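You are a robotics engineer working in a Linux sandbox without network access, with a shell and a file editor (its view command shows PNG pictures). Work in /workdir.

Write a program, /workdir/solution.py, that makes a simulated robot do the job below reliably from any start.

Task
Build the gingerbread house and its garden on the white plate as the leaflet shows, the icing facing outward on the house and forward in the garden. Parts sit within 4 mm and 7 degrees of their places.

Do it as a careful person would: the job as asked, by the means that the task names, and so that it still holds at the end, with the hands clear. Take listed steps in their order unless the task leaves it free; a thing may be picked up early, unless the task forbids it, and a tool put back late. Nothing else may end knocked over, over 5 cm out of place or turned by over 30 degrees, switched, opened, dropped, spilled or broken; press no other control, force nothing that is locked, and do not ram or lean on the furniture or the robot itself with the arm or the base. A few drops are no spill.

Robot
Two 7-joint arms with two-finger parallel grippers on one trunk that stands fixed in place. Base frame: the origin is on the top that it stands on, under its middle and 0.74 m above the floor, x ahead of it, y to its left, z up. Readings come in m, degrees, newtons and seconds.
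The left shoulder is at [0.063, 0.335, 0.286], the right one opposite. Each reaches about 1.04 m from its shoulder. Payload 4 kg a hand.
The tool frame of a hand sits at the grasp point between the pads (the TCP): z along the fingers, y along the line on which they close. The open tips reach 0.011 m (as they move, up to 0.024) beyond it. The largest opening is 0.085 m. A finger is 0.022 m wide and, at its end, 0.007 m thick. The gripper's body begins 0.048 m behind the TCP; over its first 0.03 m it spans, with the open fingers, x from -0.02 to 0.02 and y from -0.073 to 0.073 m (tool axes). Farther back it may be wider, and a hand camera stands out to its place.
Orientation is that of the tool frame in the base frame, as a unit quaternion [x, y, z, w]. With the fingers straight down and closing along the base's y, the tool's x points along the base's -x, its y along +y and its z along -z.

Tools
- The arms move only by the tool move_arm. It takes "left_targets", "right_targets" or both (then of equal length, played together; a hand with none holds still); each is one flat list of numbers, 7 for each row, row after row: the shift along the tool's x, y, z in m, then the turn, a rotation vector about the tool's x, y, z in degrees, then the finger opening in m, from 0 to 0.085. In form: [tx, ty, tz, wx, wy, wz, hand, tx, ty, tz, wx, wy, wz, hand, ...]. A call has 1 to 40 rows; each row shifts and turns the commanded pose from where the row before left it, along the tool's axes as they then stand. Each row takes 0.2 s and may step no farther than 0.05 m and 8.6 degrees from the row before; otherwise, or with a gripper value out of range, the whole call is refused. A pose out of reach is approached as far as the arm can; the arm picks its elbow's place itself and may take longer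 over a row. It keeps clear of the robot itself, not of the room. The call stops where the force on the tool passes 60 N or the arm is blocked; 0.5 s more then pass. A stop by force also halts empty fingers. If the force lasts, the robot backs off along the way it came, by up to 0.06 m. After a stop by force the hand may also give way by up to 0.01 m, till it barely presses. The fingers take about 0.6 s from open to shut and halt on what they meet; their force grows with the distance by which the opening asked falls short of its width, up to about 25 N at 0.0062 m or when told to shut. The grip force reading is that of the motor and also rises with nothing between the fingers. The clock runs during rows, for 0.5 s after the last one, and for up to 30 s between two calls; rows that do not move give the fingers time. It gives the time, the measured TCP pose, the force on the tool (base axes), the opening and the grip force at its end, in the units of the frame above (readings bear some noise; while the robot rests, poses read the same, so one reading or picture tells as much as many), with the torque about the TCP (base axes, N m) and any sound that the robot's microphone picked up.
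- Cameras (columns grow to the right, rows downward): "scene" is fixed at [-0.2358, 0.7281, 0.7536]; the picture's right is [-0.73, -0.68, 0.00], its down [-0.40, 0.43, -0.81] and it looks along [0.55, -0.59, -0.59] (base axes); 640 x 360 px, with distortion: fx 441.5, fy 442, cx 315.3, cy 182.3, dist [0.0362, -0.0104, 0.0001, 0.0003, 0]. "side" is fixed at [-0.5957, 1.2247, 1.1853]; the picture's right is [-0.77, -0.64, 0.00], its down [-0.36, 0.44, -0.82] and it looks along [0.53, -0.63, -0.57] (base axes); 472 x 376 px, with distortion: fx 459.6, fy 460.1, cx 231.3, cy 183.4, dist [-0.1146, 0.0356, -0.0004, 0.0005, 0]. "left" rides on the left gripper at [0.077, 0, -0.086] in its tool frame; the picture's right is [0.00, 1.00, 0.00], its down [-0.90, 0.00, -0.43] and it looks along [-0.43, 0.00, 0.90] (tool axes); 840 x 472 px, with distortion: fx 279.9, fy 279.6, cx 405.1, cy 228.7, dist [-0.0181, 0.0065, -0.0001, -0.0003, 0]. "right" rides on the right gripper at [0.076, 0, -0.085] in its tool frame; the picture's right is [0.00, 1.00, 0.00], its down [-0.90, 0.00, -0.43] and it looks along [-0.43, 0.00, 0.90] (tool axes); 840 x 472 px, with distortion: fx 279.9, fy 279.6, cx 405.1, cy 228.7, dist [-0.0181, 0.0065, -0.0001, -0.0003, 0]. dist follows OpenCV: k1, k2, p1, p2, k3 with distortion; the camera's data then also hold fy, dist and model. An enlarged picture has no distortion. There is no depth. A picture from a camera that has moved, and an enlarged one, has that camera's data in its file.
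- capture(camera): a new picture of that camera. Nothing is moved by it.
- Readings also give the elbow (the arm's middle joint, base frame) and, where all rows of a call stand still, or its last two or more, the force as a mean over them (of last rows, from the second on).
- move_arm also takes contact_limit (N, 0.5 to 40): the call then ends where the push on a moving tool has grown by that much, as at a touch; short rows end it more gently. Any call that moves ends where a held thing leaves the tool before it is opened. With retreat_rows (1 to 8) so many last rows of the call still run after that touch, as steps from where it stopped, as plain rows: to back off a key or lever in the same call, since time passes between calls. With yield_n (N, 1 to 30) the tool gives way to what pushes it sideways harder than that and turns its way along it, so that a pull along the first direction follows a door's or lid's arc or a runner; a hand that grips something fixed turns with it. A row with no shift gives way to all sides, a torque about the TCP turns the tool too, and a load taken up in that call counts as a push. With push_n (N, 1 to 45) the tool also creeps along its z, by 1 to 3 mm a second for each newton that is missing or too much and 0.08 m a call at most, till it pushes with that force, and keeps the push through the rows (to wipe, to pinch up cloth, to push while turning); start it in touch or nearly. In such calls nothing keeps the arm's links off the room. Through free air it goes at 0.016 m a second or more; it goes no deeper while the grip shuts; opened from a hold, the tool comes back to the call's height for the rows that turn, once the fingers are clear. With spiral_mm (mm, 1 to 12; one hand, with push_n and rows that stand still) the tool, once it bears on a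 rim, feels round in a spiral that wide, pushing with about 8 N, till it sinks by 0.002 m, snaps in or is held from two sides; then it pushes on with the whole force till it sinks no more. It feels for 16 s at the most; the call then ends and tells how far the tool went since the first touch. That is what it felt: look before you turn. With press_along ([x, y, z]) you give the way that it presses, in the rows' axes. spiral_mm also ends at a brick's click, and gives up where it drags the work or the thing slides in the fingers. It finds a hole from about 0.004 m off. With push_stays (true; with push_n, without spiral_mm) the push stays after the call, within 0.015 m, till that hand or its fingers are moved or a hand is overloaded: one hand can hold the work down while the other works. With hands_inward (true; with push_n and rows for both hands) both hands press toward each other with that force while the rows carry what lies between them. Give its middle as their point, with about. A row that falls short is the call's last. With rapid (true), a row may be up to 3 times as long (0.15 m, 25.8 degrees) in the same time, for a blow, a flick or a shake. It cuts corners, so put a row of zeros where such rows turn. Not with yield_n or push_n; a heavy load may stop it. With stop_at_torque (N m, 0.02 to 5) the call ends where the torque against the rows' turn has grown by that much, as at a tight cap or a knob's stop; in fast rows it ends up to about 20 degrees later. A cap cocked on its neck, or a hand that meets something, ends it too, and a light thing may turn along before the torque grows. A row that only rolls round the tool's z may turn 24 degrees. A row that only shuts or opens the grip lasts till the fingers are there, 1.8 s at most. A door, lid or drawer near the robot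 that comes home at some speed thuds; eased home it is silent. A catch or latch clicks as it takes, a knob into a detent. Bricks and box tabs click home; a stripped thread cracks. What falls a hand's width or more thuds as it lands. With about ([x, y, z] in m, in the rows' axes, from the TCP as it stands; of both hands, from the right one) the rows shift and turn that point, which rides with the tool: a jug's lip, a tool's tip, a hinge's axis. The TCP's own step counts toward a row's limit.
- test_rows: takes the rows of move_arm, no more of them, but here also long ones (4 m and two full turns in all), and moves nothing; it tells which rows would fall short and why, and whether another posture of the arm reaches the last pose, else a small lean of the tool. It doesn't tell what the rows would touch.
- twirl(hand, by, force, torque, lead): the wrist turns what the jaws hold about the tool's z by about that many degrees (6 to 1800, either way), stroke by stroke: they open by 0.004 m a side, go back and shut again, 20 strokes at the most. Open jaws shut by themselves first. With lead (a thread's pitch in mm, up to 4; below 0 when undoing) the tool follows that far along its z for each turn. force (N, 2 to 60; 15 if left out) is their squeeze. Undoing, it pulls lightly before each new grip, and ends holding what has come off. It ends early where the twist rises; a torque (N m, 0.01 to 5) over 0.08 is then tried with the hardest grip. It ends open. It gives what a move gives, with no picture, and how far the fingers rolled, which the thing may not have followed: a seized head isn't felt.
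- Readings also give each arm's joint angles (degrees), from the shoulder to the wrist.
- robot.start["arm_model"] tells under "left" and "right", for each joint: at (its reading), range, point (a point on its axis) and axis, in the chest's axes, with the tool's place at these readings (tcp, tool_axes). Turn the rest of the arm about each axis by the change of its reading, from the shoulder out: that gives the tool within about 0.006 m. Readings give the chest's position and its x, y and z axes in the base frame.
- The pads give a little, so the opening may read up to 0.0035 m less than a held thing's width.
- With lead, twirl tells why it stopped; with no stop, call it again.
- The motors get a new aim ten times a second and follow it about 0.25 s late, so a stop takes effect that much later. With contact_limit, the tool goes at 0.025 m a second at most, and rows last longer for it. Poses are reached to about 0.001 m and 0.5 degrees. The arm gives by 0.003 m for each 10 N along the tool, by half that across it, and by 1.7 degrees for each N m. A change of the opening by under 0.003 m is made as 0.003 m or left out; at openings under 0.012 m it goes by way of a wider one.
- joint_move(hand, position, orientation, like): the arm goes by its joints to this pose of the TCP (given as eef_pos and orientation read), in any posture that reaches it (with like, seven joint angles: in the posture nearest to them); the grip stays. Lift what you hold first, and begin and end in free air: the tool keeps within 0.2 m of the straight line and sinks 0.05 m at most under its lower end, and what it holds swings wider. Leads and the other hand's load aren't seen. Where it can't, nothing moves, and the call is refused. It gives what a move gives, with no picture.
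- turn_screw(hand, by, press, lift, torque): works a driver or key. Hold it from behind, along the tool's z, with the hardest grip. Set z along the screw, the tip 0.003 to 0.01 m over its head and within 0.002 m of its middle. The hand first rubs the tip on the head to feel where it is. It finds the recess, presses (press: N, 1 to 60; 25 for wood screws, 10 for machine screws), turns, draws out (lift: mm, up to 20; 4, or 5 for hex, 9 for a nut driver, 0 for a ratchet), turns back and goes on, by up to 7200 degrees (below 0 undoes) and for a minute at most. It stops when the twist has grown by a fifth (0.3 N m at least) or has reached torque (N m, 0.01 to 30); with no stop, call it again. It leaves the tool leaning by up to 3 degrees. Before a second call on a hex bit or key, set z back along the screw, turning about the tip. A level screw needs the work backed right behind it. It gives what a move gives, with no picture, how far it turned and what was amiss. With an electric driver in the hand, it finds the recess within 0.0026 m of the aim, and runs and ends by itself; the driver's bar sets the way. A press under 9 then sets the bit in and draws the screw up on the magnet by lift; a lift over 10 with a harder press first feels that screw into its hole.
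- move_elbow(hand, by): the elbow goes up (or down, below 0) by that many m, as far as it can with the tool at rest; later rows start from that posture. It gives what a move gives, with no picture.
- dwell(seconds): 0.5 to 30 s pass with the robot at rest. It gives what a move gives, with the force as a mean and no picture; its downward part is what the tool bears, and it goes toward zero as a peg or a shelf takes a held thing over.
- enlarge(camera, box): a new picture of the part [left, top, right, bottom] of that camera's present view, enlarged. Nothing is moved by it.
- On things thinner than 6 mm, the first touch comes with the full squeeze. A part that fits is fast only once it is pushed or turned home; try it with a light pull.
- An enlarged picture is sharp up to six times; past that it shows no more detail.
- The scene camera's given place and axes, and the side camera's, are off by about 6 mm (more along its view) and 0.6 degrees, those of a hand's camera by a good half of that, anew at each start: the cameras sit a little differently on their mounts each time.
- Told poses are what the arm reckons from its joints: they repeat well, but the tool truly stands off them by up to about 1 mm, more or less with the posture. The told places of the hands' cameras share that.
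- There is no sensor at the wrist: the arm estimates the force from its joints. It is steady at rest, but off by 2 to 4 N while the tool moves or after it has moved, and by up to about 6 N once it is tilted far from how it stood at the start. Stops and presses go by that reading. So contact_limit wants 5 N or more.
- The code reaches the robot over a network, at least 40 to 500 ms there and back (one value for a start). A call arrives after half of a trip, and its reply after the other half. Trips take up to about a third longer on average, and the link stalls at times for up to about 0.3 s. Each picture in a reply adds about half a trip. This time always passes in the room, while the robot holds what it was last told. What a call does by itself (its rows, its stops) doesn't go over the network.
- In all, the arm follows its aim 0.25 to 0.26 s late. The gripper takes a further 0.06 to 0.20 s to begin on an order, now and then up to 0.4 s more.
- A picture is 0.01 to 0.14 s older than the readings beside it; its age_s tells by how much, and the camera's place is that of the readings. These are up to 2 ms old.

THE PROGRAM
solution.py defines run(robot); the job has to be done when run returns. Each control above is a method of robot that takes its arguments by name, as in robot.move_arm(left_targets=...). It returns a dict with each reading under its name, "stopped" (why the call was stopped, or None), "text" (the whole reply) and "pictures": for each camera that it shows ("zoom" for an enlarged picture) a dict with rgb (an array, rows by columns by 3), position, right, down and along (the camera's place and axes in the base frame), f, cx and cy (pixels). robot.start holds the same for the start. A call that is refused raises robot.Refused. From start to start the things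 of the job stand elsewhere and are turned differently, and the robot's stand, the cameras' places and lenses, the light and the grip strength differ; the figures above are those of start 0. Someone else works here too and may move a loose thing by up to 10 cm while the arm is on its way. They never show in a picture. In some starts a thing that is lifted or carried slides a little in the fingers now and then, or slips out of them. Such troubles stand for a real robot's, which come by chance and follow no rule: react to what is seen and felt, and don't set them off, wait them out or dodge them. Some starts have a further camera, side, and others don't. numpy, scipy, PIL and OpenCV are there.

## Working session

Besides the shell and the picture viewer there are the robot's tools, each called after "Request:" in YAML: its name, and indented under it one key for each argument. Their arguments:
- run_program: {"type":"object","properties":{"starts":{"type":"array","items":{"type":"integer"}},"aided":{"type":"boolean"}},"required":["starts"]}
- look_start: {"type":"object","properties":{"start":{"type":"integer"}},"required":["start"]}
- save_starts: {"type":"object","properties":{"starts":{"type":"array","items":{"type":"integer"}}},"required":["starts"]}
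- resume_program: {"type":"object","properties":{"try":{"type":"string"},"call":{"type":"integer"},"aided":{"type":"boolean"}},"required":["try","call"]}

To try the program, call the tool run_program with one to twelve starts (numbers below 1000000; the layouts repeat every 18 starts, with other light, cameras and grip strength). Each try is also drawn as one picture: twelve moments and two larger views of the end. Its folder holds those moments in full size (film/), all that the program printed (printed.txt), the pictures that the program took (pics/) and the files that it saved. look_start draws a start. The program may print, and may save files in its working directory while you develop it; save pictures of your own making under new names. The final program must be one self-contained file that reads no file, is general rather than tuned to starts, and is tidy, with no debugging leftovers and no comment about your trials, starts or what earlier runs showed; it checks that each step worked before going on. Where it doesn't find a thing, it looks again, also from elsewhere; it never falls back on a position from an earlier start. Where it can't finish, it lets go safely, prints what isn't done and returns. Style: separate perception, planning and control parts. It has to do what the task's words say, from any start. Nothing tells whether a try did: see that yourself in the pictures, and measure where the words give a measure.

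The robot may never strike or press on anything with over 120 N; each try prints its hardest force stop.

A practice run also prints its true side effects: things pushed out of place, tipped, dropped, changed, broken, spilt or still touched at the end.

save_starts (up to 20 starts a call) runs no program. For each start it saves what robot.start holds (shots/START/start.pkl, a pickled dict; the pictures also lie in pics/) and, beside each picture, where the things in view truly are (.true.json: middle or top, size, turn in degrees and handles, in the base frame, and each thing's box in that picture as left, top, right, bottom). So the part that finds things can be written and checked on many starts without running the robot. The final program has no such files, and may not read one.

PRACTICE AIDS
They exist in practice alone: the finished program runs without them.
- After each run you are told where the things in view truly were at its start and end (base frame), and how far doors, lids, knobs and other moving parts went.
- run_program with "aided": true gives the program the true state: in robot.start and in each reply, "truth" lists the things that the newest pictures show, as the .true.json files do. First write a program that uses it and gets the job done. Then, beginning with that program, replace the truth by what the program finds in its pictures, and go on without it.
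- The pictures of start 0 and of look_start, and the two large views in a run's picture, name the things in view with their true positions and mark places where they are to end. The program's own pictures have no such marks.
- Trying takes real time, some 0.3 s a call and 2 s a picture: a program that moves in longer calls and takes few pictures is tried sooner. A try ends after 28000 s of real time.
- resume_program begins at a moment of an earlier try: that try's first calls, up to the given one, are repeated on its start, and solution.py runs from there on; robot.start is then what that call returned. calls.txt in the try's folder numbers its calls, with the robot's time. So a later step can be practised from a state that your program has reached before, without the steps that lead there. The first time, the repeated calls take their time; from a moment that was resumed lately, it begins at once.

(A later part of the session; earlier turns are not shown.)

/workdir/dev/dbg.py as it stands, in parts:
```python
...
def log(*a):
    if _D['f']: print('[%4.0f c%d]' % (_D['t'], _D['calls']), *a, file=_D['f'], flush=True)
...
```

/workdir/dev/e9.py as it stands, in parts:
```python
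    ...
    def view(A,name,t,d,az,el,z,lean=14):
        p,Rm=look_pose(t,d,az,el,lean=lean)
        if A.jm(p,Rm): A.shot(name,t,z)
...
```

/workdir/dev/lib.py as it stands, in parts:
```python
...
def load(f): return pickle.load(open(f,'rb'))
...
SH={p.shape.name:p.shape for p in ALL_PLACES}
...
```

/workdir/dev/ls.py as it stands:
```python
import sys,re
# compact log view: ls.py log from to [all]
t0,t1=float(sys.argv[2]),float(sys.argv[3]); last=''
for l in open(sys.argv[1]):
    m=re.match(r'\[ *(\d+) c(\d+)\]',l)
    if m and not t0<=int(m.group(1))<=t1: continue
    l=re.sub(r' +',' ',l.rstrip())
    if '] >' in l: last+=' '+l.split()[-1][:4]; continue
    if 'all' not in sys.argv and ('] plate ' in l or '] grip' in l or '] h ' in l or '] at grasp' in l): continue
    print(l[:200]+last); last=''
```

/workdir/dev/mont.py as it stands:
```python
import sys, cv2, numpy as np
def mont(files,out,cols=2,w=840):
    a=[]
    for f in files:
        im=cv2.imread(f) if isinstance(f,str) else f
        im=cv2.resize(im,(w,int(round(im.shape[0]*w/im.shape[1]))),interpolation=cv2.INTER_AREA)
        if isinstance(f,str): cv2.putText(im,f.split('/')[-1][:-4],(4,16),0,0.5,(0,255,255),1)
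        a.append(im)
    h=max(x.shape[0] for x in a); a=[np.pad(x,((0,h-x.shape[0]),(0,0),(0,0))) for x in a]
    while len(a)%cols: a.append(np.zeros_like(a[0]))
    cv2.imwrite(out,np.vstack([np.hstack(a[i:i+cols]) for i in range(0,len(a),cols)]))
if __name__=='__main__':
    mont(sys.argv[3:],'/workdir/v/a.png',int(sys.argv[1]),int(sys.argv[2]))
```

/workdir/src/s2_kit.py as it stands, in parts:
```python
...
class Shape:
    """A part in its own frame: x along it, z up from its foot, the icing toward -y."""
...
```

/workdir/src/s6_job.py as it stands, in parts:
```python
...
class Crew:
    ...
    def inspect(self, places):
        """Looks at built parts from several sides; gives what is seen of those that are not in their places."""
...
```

```bash
cd /workdir && cat > dev/seat.py <<'E'
import sys,re,glob,pickle,numpy as np
np.set_printoptions(suppress=True,precision=2,linewidth=170)
rows={}
for d in sys.argv[1:]:
    L=open(d+'/log.txt').read().split('\n'); last=None; ks=[]
    for l in L:
        if '] ==' in l: name=l.split('== ')[1].split(' by ')[0]; last=None; ent=0
        if '> k' in l and '_put' in l: ks.append(l.split()[-1])
        if 'part q' in l: last=(np.array(re.findall(r'from seat \[(.*)\]',l)[0].split(),float),ks[-2:])
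        if 'inspect' in l: last=None
        if 'STATE' in l and last is not None:
            e=[]
            for k in last[1]:
                p=pickle.load(open(f'{d}/{k}.pkl','rb')); T=np.linalg.inv(p['items'][0][1])@p['pose']; e.append(np.degrees(np.arctan2(T[1,3],T[0,3])))
            rows.setdefault(name,[]).append(np.r_[last[0],e,int(d.split('start')[1])])
if __name__=='__main__':
  for n,r in rows.items():
    r=np.array(r); print(n,len(r),'mean',r[:,:6].mean(0),'sd',r[:,:6].std(0))
    if 'gable' in n: print(r[:,[0,1,2,6,7,8]].T)
E
python3 dev/seat.py runs/017_* runs/016_*
```

```text
window gable 14 mean [-0.09  0.06  0.33  0.05  0.08 -0.01] sd [0.3  0.16 0.2  0.08 0.09 0.16]
[[   0.12   -0.34   -0.54   -0.45   -0.33    0.43    0.09    0.16   -0.22    0.15    0.24   -0.38   -0.41    0.17]
 [   0.13    0.3     0.13   -0.1     0.07    0.33    0.08   -0.07    0.18    0.22   -0.12   -0.13   -0.02   -0.22]
 [   0.45    0.37    0.14    0.41    0.09    0.19    0.02    0.09    0.49    0.26    0.5     0.47    0.36    0.74]
 [-178.74    2.35  175.79 -179.01  179.78  179.42  179.52 -178.85  177.02 -177.24   -0.54   -1.38  176.14  179.93]
 [-105.11  -74.78 -108.99   99.1   -92.57 -119.72  -88.33  -89.4    91.83 -113.83   89.65   78.28 -120.14  103.76]
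 [  36.     37.     38.     39.     40.     41.     42.     43.     44.     45.     46.     47.      0.     13.  ]]
side wall 28 mean [ 0.02 -0.21  0.01 -0.11 -0.01 -0.02] sd [0.42 0.27 0.15 0.26 0.09 0.19]
door gable 14 mean [-0.13  0.01  0.62  0.05  0.02  0.04] sd [0.32 0.14 0.73 0.11 0.09 0.13]
[[   0.22   -0.49   -0.62    0.19   -0.11   -0.35    0.19   -0.38   -0.15    0.08   -0.29    0.01   -0.54    0.46]
 [  -0.06    0.31   -0.23   -0.06    0.12   -0.1     0.03    0.15    0.15   -0.2     0.02   -0.02    0.06    0.04]
 [   0.      0.23   -0.07    1.62   -0.04    0.      1.25   -0.12    1.5     0.11    1.3     1.46   -0.09    1.57]
 [-176.58    2.03   -4.38   -0.5    -0.55   -0.69  178.51 -177.71  178.29 -177.34  179.43 -179.58   -1.55 -179.8 ]
 [  75.32  120.25   71.14  -81.4    72.99   61.28  -88.19  120.61 -102.91   67.25  -91.03  -88.12   75.54  -92.56]
 [  36.     37.     38.     39.     40.     41.     42.     43.     44.     45.     46.     47.      0.     13.  ]]
roof 27 mean [-0.18  0.26 -0.1  -0.09  0.11  0.03] sd [0.44 0.42 0.25 0.35 0.2  0.45]
candy stick 14 mean [ 0.14  0.08  0.36  0.01 -0.01 -0.08] sd [0.82 0.19 0.59 0.13 0.34 0.3 ]
tree 26 mean [-0.1  -0.02  0.66  0.29  0.48 -0.1 ] sd [0.5  0.49 0.33 0.59 0.84 0.84]
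yellow lollipop 12 mean [-0.17 -0.24  1.   -0.34 -0.02  0.11] sd [0.44 0.77 0.41 2.12 2.14 0.39]
red lollipop 13 mean [ 0.01 -0.22  1.07 -0.71  0.15  0.29] sd [0.33 0.52 0.53 1.17 2.09 1.01]
fence 22 mean [-0.15  0.02 -0.27 -0.03 -0.   -0.03] sd [0.37 0.3  0.14 0.42 0.13 0.27]
gingerbread man 11 mean [-0.18  0.21  0.78  0.1   0.12 -0.13] sd [0.52 0.45 0.51 0.26 0.51 0.35]
```

```bash
cd /workdir && grep -h "inspect roof" runs/017_start44/log.txt | sed 's/  */ /g'; python3 - <<'E'
import glob,pickle
for d in sorted(glob.glob('runs/017_*')):
    f=sorted(glob.glob(d+'/k*inspect.pkl'))
    if f:
        tr=pickle.load(open(f[-1],'rb'))['truth']
        print(d[-2:],[(t['name'][:3],t.get('tilt')) for t in tr if 'lolli' in t['name'] or (t.get('tilt') or 0)>1.5 and 'roof' not in t['name']])
print(tr[0])
E
for s in 38 41 42; do echo == $s; awk '/== yellow/{c=1} /STATE 10/{if(c)p=1} /STATE 11/{p=0} p' runs/017_start$s/log.txt | grep -E "==|staging|grip|TROUBLE|pick look|found|again red|lifted|at grasp|STOP" | sed 's/  */ /g' | cut -c1-120 | awk '/grip/{printf "%s>%s:%s ",$(NF-3),$(NF-1)==""?"":$(NF-2),$(NF-1); g=1; next} {if(g)print ""; g=0; print}' | sed 's/->>//g' | head -24; done
```

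```text
[1270 c757] inspect roof q 0.79 n 382 [ 1. -0.08 1.11 0.42 179.97 -1.37]
[1270 c757] inspect roof q 0.73 n 408 [ -0.57 -0.7 0.4 0.72 -179.8 0.09]
36 [('can', 90), ('red', 0), ('yel', 0)]
37 [('can', 90), ('red', 0), ('yel', 5)]
38 [('can', 90), ('red', 0), ('yel', 5)]
39 [('can', 90), ('red', 0), ('yel', 0)]
40 [('can', 90), ('red', 5), ('yel', 5)]
41 [('can', 90), ('red', 0), ('yel', 5)]
42 [('can', 90), ('red', 0), ('yel', 0)]
43 [('can', 90), ('red', 0), ('yel', 0)]
44 [('can', 90), ('red', 0), ('yel', 0)]
45 [('can', 90), ('red', 0), ('yel', 3)]
46 [('can', 90), ('red', 81), ('yel', 5)]
47 [('can', 90), ('red', 0), ('yel', 0)]
{'name': 'building plate', 'centre': [0.211, -0.05, 0.008], 'size': [0.25, 0.2, 0.016], 'yaw': 102.0, 'tilt': 0, 'foot_top_z': [0.0, 0.016]}
== 38
[ 999 c598] again red lollipop q 0.96 [-0.13 1.11 -0.22 0.68 0.02 -0.1 ]
[ 999 c598] staging 11.517803225406798 [8.24 8.29 8.7 8.76]
[ 999 c598] == red lollipop by right cost 9.5
[1037 c602] pick look q 0.97 n 117 [-0.05 -0.12 -0.52 -0.16 -0.03 0.02]
[1039 c604] pick look q 0.93 n 109 [-0.02 -0.23 -0.29 -0.06 -0.07 0.01]
[1043 c606] at grasp [-0.61 0.17 0.42 -0.24 0.18 0.05]
24.7:0.0 24.5:1.2 24.5:0.5 24.5:1.1 24.5:1.3 24.5:0.8 24.5:1.8 24.5:0.8 24.5:0.9 24.5:2.0 24.5:0.7 24.5:0.6 24.5:1.2 24.5:1.2 24.5:0.5 24.5:1.6 24.5:0.8 24.5:0.9 24.5:2.0 24.5:1.2 
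[1082 c627] TROUBLE the fingers did not get hold of the red lollipop
[1122 c646] again red lollipop q 0.99 [-0.12 -0.6 -0.67 -0.25 0.01 0.04]
[1159 c665] again red lollipop q 0.91 [ 0.03 0.06 0.88 0.02 0.03 -0.01]
[1159 c665] staging 11.63655136356006 [8.24 8.29 8.7 8.76]
[1159 c665] == red lollipop by right cost 9.9
[1206 c669] pick look q 0.98 n 121 [-0.12 0.14 -0.77 0.01 0. 0. ]
[1209 c671] pick look q 0.96 n 121 [-0.01 -0.08 -0.03 -0.01 0.01 0.01]
[1212 c673] at grasp [-0.12 -0.22 -0.02 0.03 0.2 0.39]
24.7:0.0 24.5:0.9 24.5:1.0 24.5:1.8 24.5:0.8 24.5:0.7 24.5:1.8 24.5:1.4 24.5:0.7 24.5:2.0 
[1235 c685] lifted gap 24.5 force 1.9
[1282 c704] again red lollipop q 0.81 [-0.41 1.97 -1.64 -0.01 -0.01 0. ]
[1282 c704] == red lollipop by right cost 8.2
[1295 c709] pick look q 0.83 n 121 [ 0.23 -1.11 1.61 0.09 0.02 -0.01]
[1298 c711] pick look q 0.83 n 121 [ 0.01 -0.18 0.12 -0.18 0.01 0.03]
[1301 c713] at grasp [ 0.29 0.18 0.06 -0.01 -0.07 0.01]
24.7:0.2 23.5:0.0 23.3:1.0 23.5:1.2 23.3:1.7 23.3:1.4 23.3:2.3 
[1318 c722] lifted gap 23.3 force 2.1
== 41
[ 820 c539] again red lollipop q 0.38 [ 0.21 3.24 1.33 3.36 0. -0.5 ]
[ 820 c539] found red lollipop [ 288.38 -257.54 12.6 ] -62.39 q 0.78 True
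[ 820 c539] staging 100.0 [8.96 9.14 9.16 9.48]
[ 820 c539] == red lollipop by left cost 10.9
[ 862 c545] pick look q 0.95 n 116 [ 0.07 1.74 0.27 0.17 -0.04 -0.02]
[ 864 c547] pick look q 0.96 n 115 [ 0.05 -0.01 -0.13 -0.06 -0.07 0.01]
[ 867 c549] at grasp [ 0.09 -0.08 -0. -0.05 0.16 0.33]
8.1:0.1 7.7:0.0 7.7:0.0 7.7:0.0 6.8:0.1 5.9:0.0 5.9:0.1 5.9:4.5 
[ 887 c559] lifted gap 5.9 force 4.3
[ 916 c575] again red lollipop q 0.83 [-0.25 0.06 -0.75 -1.17 -0.34 0.18]
[ 916 c575] == red lollipop by left cost 10.6
[ 928 c579] pick look q 0.80 n 121 [ 0.13 0.22 1.25 0.28 0.08 -0.04]
[ 931 c581] pick look q 0.80 n 121 [-0.07 0.17 -0.08 0.08 0.04 -0.01]
[ 934 c583] at grasp [-0.63 -0.11 0.09 0.23 -0.12 0.09]
25.1:0.2 24.5:0.0 23.6:0.1 23.2:2.0 23.6:0.7 23.2:1.2 23.6:0.8 23.2:1.2 23.6:1.3 23.2:1.3 23.6:0.4 23.2:1.5 23.6:0.3 23.2:1.3 23.6:1.0 23.2:2.0 23.6:0.6 23.2:1.7 23.6:0.7 23.2:1.6 
[ 970 c604] TROUBLE the fingers did not get hold of the red lollipop
[1030 c634] again red lollipop q 0.92 [ 0.34 -1.18 0.44 -0.38 -0.11 0.06]
[1044 c642] again red lollipop q 0.87 [-0.26 0.41 -0.37 0.03 -0. -0. ]
[1044 c642] staging 11.896484008222547 [9.14 9.16 9.48 9.68]
[1044 c642] == red lollipop by right cost 11.9
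[1084 c647] pick look q 0.80 n 120 [ 0.35 -0.36 1.7 0.02 0.02 -0. ]
[1087 c649] pick look q 0.78 n 120 [ 0. -0.04 -0.08 0.12 0.03 -0.02]
[1090 c651] at grasp [ 0.47 -0.15 0.13 0.22 -0.28 0.07]
24.8:0.0 23.9:0.6 23.9:1.7 23.9:2.6 
== 42
[1296 c674] again red lollipop q 0.24 [ 0.29 0.96 1.92 -3.6 0.01 0.54]
[1296 c674] found red lollipop [ 257.64 -389.01 12.32] 24.18 q 0.91 True
[1296 c674] == red lollipop by right cost 10.9
[1310 c678] pick look q 0.95 n 113 [-0.11 -0.52 -0.89 0.01 -0.03 -0. ]
[1313 c680] pick look q 0.59 n 81 [ 0.03 0.07 0.04 0.08 -0.05 -0.01]
[1317 c682] at grasp [-0.23 -0.27 -0.21 -0.2 -0.03 0.08]
25.2:0.0 24.4:0.0 23.5:0.4 23.2:1.2 23.5:0.9 23.2:1.3 23.5:1.2 23.2:1.6 23.5:1.0 23.2:1.7 23.5:0.7 23.2:1.7 23.5:0.5 23.2:1.2 23.5:0.3 23.2:1.8 23.5:1.0 23.2:1.6 23.5:0.7 23.2:1.3 
[1361 c703] TROUBLE the fingers did not get hold of the red lollipop
[1404 c722] again red lollipop q 0.95 [ 0.15 -0.14 0.9 0.12 0.02 -0.02]
[1444 c740] again red lollipop q 0.93 [ 0.09 0.28 -0.06 -0.06 -0.03 0.01]
[1444 c740] staging 11.26154412107912 [ 9.04 10.04 10.17 10.19]
[1444 c740] == red lollipop by left cost 11.3
[1486 c745] pick look q 0.98 n 121 [ 0.02 1.21 0.11 0.01 -0.01 -0. ]
[1490 c747] pick look q 1.00 n 120 [-0.06 0.01 -0.62 -0.04 -0.03 0.01]
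[1494 c749] at grasp [ 0.27 -0.03 -0.63 0.03 -0.06 0.17]
24.9:0.2 24.4:0.6 24.1:1.9 24.1:2.9 24.1:1.0 24.1:1.9 24.1:1.6 
[1511 c757] STOPPED left stopped in row 4 (left hand): the held thing left the tool; the commanded pose is now the measu
23.5:0.4 23.5:2.1 
[1518 c760] lifted gap 23.5 force 1.7
```

```bash
cd /workdir/dev && python3 -c "
from lib import *
for s in SH.values(): print(s.name, s.centre*1e3)"; cd ..; python3 dev/ls.py runs/017_start46/log.txt 840 1400 | grep -v "again [^r]\|found [^r]" | cut -c1-165 | head -60
```

```text
window gable [-1.    0.   56.91]
side wall [ 0.    0.   32.07]
door gable [-1.    0.   56.91]
roof [-1.   -5.72  0.  ]
candy stick [0. 0. 0.]
tree [-1.    0.   37.07]
yellow lollipop [ 0.    0.   32.18]
red lollipop [ 0.    0.   32.18]
fence [ 1.    0.   19.39]
gingerbread man [ 0.    0.   33.74]
[ 870 c535] inspect yellow lollipop q 0.85 n 322 [-0.58 0.52 1.04 4.87 1.43 0.1 ] k148 k149 k150 k151
[ 870 c535] STATE 10 k152 k153 k154 k155
[ 887 c545] again red lollipop q 0.23 [ 0.31 -0.33 1.99 7.13 -0.01 -1.07] k156 k157 k158
[ 887 c545] found red lollipop [ 265.84 -298.43 12.32] 107.96 q 0.93 True
[ 887 c545] staging 100.0 [8.6 8.62 8.63 8.84] k159
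[ 887 c545] staging 100.0 [8.6 8.62 8.63 8.84]
[ 950 c562] again red lollipop q 0.94 [ 0.02 -0.2 0.05 0.11 -0.02 -0.02]
[ 986 c581] again red lollipop q 0.93 [ 0.13 0.35 -0.25 0.01 -0.07 -0. ]
[ 986 c581] staging 100.0 [8.6 8.62 8.63 8.85] k170
[ 986 c581] staging 19.595181730519116 [8.6 8.62 8.63 8.85]
[ 986 c581] == red lollipop by left cost 12.5
[1028 c587] pick look q 0.89 n 121 [ 0.11 -0.9 0.6 -0.22 -0.01 0.03] k171
[1031 c589] pick look q 0.89 n 121 [ 0.02 -0.17 0.02 0.04 -0.01 -0.01] k172
[1059 c604] lifted gap 23.5 force 1.7
[1074 c612] STATE 10
[1087 c621] again red lollipop q 0.81 [-0.16 0.1 -0.93 1.82 -0. -0.28] k173 k174 k175
[1087 c621] == red lollipop by right cost 8.4 k176
[1104 c627] pick look q 0.76 n 113 [-0.09 1.37 -0.59 0.24 0. -0.04] k177
[1106 c629] pick look q 0.46 n 85 [ 0. -0.03 -0. -0.04 0.01 0.01] k178
[1132 c643] lifted gap 23.1 force 1.6
[1146 c649] watcher True [0.15 0.25 0.15]
[1146 c651] part q 0.88 [(39, 52), (93, 98)] [ 0.13 -6.79 0.6 -8.03 0.3 -0.2 ] from seat [ 0.49 -6.8 151.72 -7.81 0.06 -0.01] k179 k180
[1152 c655] part q 0.69 [(30, 50), (74, 100)] [-0.1 3.32 -0.86 3.25 0.37 -0.06] from seat [ 0.71 3.83 26.92 3.29 0.25 -0.1 ] k181 k182
[1156 c660] part q 0.75 [(28, 48), (82, 99)] [ 0.28 0.82 -0.42 0.71 -0.29 -0.03] from seat [-0.14 0.3 14.68 0.52 -0.37 -0.22] k183 k184
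[1160 c665] part q 0.77 [(32, 48), (72, 87)] [-0.42 1. 3.33 1.05 0.52 -0.08] from seat [-0.93 0.77 11.21 1.2 0.62 0.3 ] k185 k186
[1162 c668] part q 0.60 [(37, 55), (56, 99)] [-0.13 -3.39 2.8 -2.73 0.93 0.07] from seat [ 0.64 -2.59 16.72 -2.68 0.72 -0.04] k187 k188
[1167 c673] part q 0.75 [(33, 55), (68, 80)] [ 0.16 -3.6 3.26 -3.05 -0.86 -0.12] from seat [ 0.42 -3.78 11. -2.9 -0.98 -0.29] k189 k190
[1169 c676] part q 0.55 [(44, 71), (49, 97)] [-0.7 -3.05 2.49 -2.46 0.94 0.07] from seat [-0.63 -3.05 16.56 -2.33 0.91 -0.12] k191 k192
[1173 c681] part q 0.73 [(32, 51), (67, 84)] [ 0.95 0.43 2.92 2.76 -1.78 -0.23] from seat [ 1.09 -0.04 11.36 2.5 -2.04 -0.05] k193 k194
[1175 c684] part q 0.56 [(44, 69), (49, 98)] [ 0.63 -1.6 1.58 0.85 -0.22 -0.1 ] from seat [ 0.37 -1.42 15.68 0.56 -0.38 0.06] k195 k196
[1180 c689] part q 0.75 [(33, 52), (69, 84)] [ 0.46 1.42 2.74 1.57 -1.77 -0.19] from seat [ 0.58 1.09 11.29 1.86 -1.53 -0.12] k197 k198
[1182 c692] part q 0.56 [(63, 75), (34, 99)] [-0.43 -0.22 -1.97 -1.41 1.25 0.22] from seat [-0.25 -0.04 11.26 -1.23 1.56 0.23] k199 k200
[1186 c697] part q 0.73 [(35, 58), (75, 93)] [ 0.62 1.77 5.42 3.32 -3.18 -0.37] from seat [ 1.35 1.92 13.26 3.32 -2.99 -0.51] k201 k202
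[1188 c700] part q 0.53 [(57, 78), (37, 99)] [-0.59 -0.28 0.33 -0.02 0.33 0.06] from seat [-0.69 -0.27 14.93 -0.03 0.62 -0.09] k203 k204
[1192 c705] part q 0.72 [(35, 56), (68, 88)] [ 1.41 -0.64 5.02 0.43 -3.6 -0.54] from seat [ 1.27 -0.67 12.13 0.39 -3.47 -0.03] k205 k206
[1194 c708] part q 0.53 [(61, 81), (35, 99)] [-0.4 -0.86 -0.09 -0.63 0.32 0.02] from seat [-0.45 -0.53 14.46 -0.68 0.45 0.49] k207 k208
[1198 c713] part q 0.66 [(37, 60), (64, 93)] [ 2.56 -0.89 5.42 0.57 -4.38 -0.64] from seat [ 2.8 -0.55 12.75 0.7 -4.67 -0.72] k209 k210
[1200 c716] part q 0.46 [(48, 82), (35, 98)] [ 0.88 -0.6 0.43 -0.73 -0.88 -0.14] from seat [ 1.19 -0.7 14.79 -0.59 -1.17 -0.23] k211 k212
[1205 c721] part q 0.70 [(37, 60), (66, 87)] [ 1.27 -0.5 4.72 0.77 -2.93 -0.51] from seat [ 0.36 -1. 11.93 0.53 -2.72 -0.81] k213 k214
[1205 c721] TROUBLE the red lollipop does not go into its place
[1252 c740] watcher True [-0.09 0.15 0.19] k215
[1252 c742] part q 0.56 [(34, 55), (34, 67)] [ 24.46 -0.55 8.72 1.37 -24.39 -4.35] from seat [ 25.38 -0.69 160.23 1.59 -24.57 -4.18] k216 k217
[1266 c747] watcher True [0.27 0.16 0.25]
[1266 c749] part q 0.73 [(55, 80), (51, 65)] [-33.01 -8.88 15.29 -6.26 33.82 8.16] from seat [-33.13 -8.51 166.57 -6.19 34.01 8.17] k218 k219
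[1279 c753] watcher True [0. 0.17 0.28]
[1279 c755] part q 0.78 [(33, 48), (77, 93)] [ 15.37 18.85 2.08 17.51 -13.94 0.22] from seat [ 15.85 18.72 153.96 17.37 -14.23 0.41] k220 k221
[1279 c755] TROUBLE the red lollipop does not keep still in the fingers
[1313 c767] watcher True [0.13 0.23 0.2 ] k222
[1313 c769] part q 0.81 [(39, 56), (82, 94)] [-1.42 4.34 -0.72 2.56 1.21 -0.14] from seat [ -0.94 3.82 150.54 2.67 1.45 0.01] k223 k224
[1319 c773] part q 0.78 [(36, 55), (80, 93)] [ 0.74 -2.53 -0.34 -2.05 -0.28 -0.04] from seat [ 0.39 -1.95 27.58 -1.93 -0.31 -0.1 ] k225 k226
[1322 c777] part q 0.80 [(40, 55), (79, 93)] [ 0.11 0.07 -0.21 -0.19 0.1 -0.04] from seat [-0.89 -0.16 14.37 -0.25 0.26 -0.06] k227 k228
[1326 c782] part q 0.72 [(38, 53), (59, 82)] [-1.21 -1.07 3.34 -0.74 1.05 -0.13] from seat [-0.94 -0.84 10.96 -0.97 1.09 -0.07] k229 k230
[1328 c785] part q 0.65 [(39, 59), (61, 95)] [-1.17 -7.15 4.41 -6.2 0.89 -0.04] from seat [-1.3 -8.03 18.41 -6.35 1.06 0.05] k231 k232
[1333 c790] part q 0.14 [(12, 58), (8, 86)] [-0.25 -0.33 -0.18 -0.08 2.44 0.16] from seat [0.13 0. 7.32 0.18 2.36 0.06] k233 k234
[1335 c793] part q 0.22 [(24, 70), (13, 99)] [-1.73 -0.68 2.12 -0.52 1.25 0.12] from seat [-1.23 -0.6 16.67 -0.4 1.27 -0.07] k235 k236
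[1335 c793] TROUBLE the red lollipop is not seen in the fingers
[1379 c811] watcher True [-0.11 0.19 0.25] k237
[1379 c813] part q 0.28 [(35, 85), (20, 113)] [ 29.87 -4.64 24.03 1. -35.62 -2.11] from seat [ 30.29 -4.59 175.21 1.23 -35.88 -2.21] k238 k239
[1379 c813] TROUBLE the red lollipop is not seen in the fingers
```

```bash
cd /workdir && d=runs/017_start46; python3 dev/mont.py 3 620 $d/k159*.jpg $d/k178*.jpg $d/k179*.jpg $d/k180*.jpg $d/k183*.jpg $d/k184*.jpg $d/k185*.jpg $d/k186*.jpg $d/k188*.jpg
```

```text
(no output)
```

View /workdir/v/a.png

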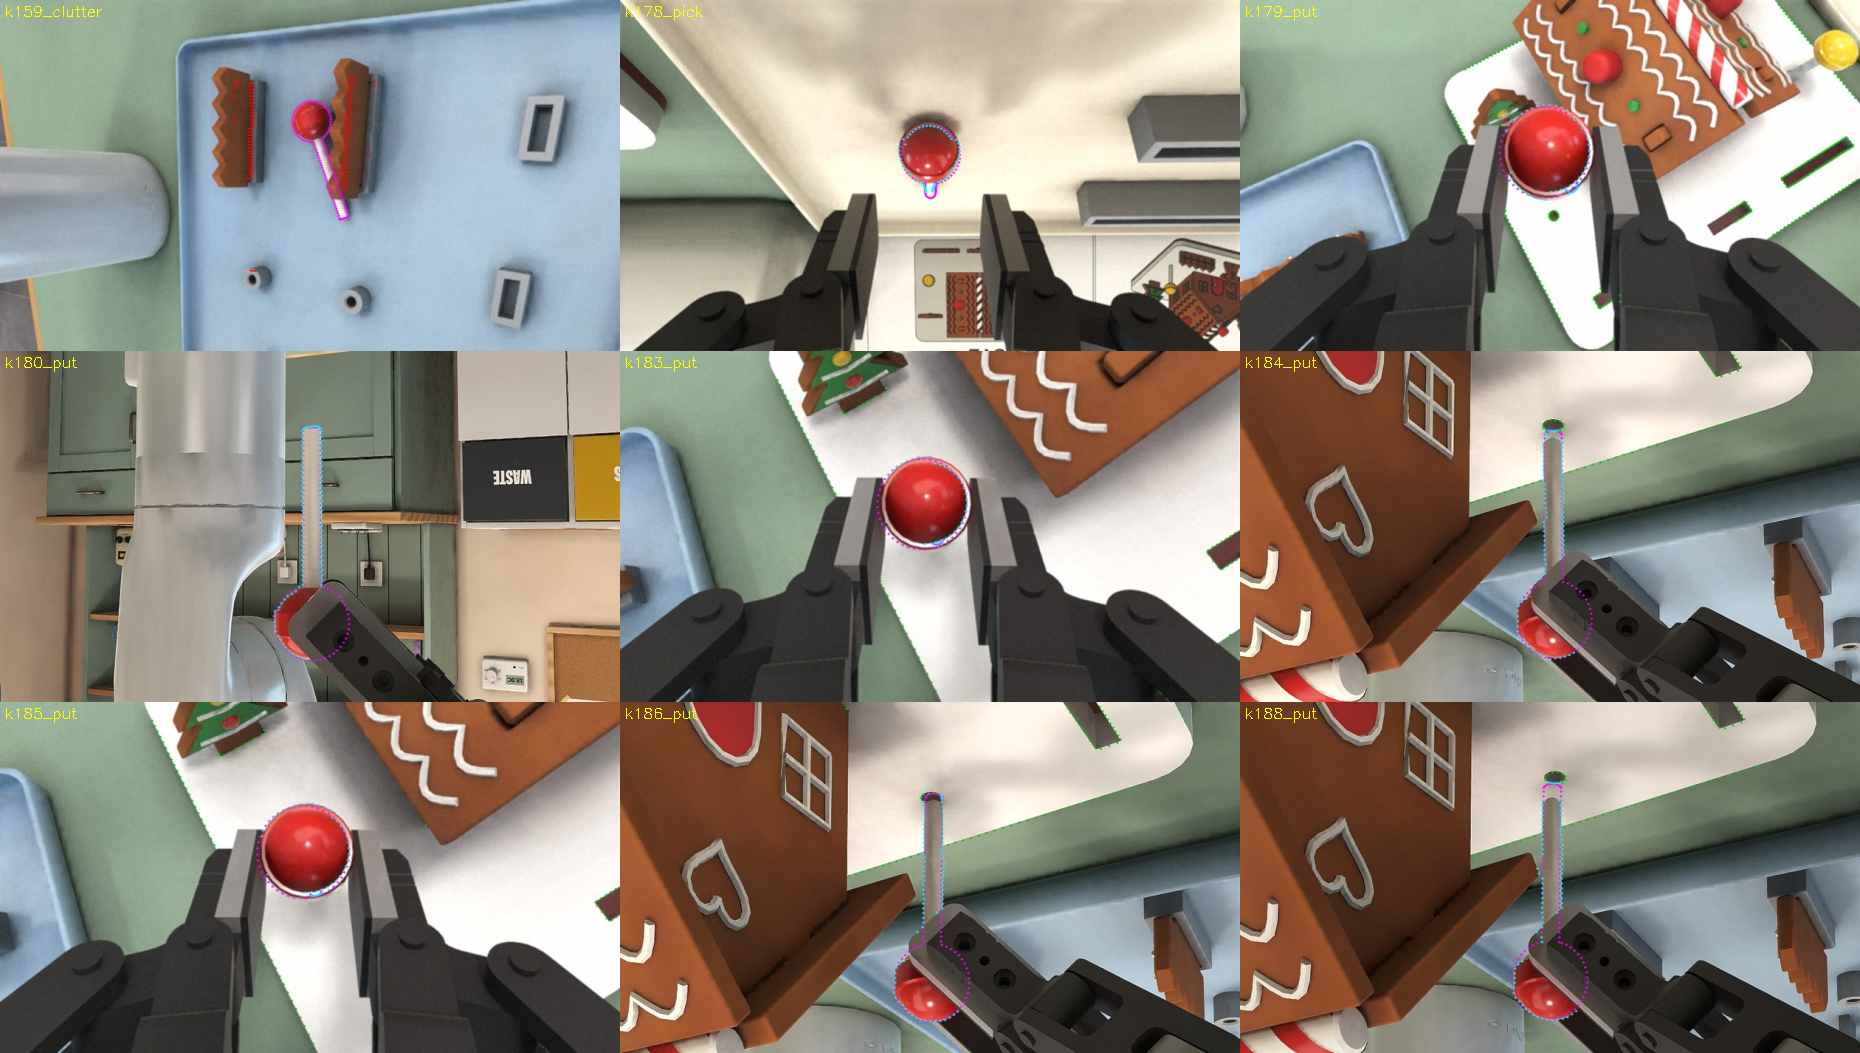

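```bash
cd /workdir
cat > dev/stats.py <<'E'
import sys,re,numpy as np
np.set_printoptions(suppress=True,precision=1,linewidth=170)
tries={}; big=[]
for d in sys.argv[1:]:
    first=False; n=0; s=d.split('start')[1]
    for l in open(d+'/log.txt'):
        if '] ==' in l: name=l.split('== ')[1].split(' by ')[0]; first=True; n=0
        if 'part q' in l and first:
            first=False; v=np.array(re.findall(r'\] \[([^\]\(]*)\] from',l)[0].split(),float)
            if np.abs(v[:3]).max()>3.5 or np.abs(v[3:]).max()>3: big.append((s,name,'slide',v))
        if 'pick look' in l:
            v=np.array(re.findall(r'\d \[([^\]]*)\]',l)[-1].split(),float)
            if np.abs(v).max()>3.5: big.append((s,name,'moved',v))
        if re.search(r'\] +(h 12\.5|h 11\.3|h 9\.0|enter )',l) and ('enter' in l or 'h ' in l and 'ENTERLOG' not in sys.argv): n+=1
        if 'STATE' in l or 'TROUBLE' in l:
            if n: tries.setdefault(name,[]).append(n); n=0
for k,v in tries.items(): print(k,''.join(map(str,v)))
for b in big: print(*b)
E
python3 dev/stats.py runs/017_* runs/016_*; python3 - <<'E'
import pickle,glob
seen=set()
for f in sorted(glob.glob('runs/017_start36/k0[01]*view.pkl')):
    for t in pickle.load(open(f,'rb'))['truth'] or []:
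        if t['name'] not in seen: seen.add(t['name']); print(t['name'],t.get('size'),t.get('foot_top_z'))
E
```

```text
window gable 232111111111211111121
side wall 11111112111111111111111111111
door gable 121111121111212112
roof 111111111111111111111111111
candy stick 11111221252111
tree 14522112211213111121314312
yellow lollipop 11111111111111
red lollipop 111111111111821
fence 1211111211112111111111
gingerbread man 31311221112
36 yellow lollipop slide [-2.4  1.2 -0.1  0.   7.2  0.2]
38 yellow lollipop slide [ 2.   1.5  1.1  4.1 -3.5 -1. ]
39 red lollipop moved [ 0.6 -0.1  0.  -0.  -0.7  6.3]
40 yellow lollipop slide [-1.  -1.4  0.1  2.1 -4.3 -0.6]
41 yellow lollipop slide [-0.7  0.3  0.5  5.5 -0.1  0.1]
42 tree moved [ 2.1 -0.9  0.   0.  -0.  -3.5]
42 tree moved [ 0.9 -0.6  0.  -0.1  0.  -3.7]
42 tree slide [-0.9 -0.4 -0.5  0.4 -0.1 -3.3]
42 yellow lollipop slide [ 4.7  2.5 -0.2 -0.2  0.8  0. ]
42 red lollipop slide [-4.2  1.8  0.9 -0.4  1.7  0.3]
45 yellow lollipop slide [-0.4 -0.5  0.3  4.3 -2.7 -0.6]
45 candy stick slide [-0.4  0.7 -4.3 -0.4 -0.1 -0.2]
46 red lollipop slide [ 0.1 -6.8  0.6 -8.   0.3 -0.2]
0 tree moved [ 1.  -0.6  0.   0.1 -0.  -3.9]
0 tree moved [ 1.6 -1.7 -0.   0.   0.  -4. ]
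0 tree moved [ 1.4 -0.2  0.   0.1  0.  -4.7]
building plate [0.25, 0.2, 0.016] [0.0, 0.016]
door gable [0.1, 0.01, 0.116] [0.005, 0.121]
window gable [0.1, 0.01, 0.116] [0.005, 0.121]
side wall biscuit [0.084, 0.007, 0.064] [0.005, 0.069]
biscuit tree [0.048, 0.01, 0.076] [0.005, 0.081]
gingerbread man [0.046, 0.01, 0.07] [0.005, 0.076]
biscuit fence [0.072, 0.007, 0.041] [0.005, 0.046]
roof biscuit [0.082, 0.128, 0.022] [0.005, 0.028]
candy stick [0.011, 0.011, 0.11] [0.016, 0.027]
red lollipop [0.024, 0.024, 0.073] [-0.004, 0.031]
yellow lollipop [0.024, 0.024, 0.073] [0.005, 0.079]
yellow t-shirt None None
cream biscuit tray [0.28, 0.3, 0.025] [0.0, 0.025]
blue biscuit tray [0.28, 0.3, 0.019] [0.0, 0.019]
leaflet [0.42, 0.193, 0.265] [0.0, 0.265]
```

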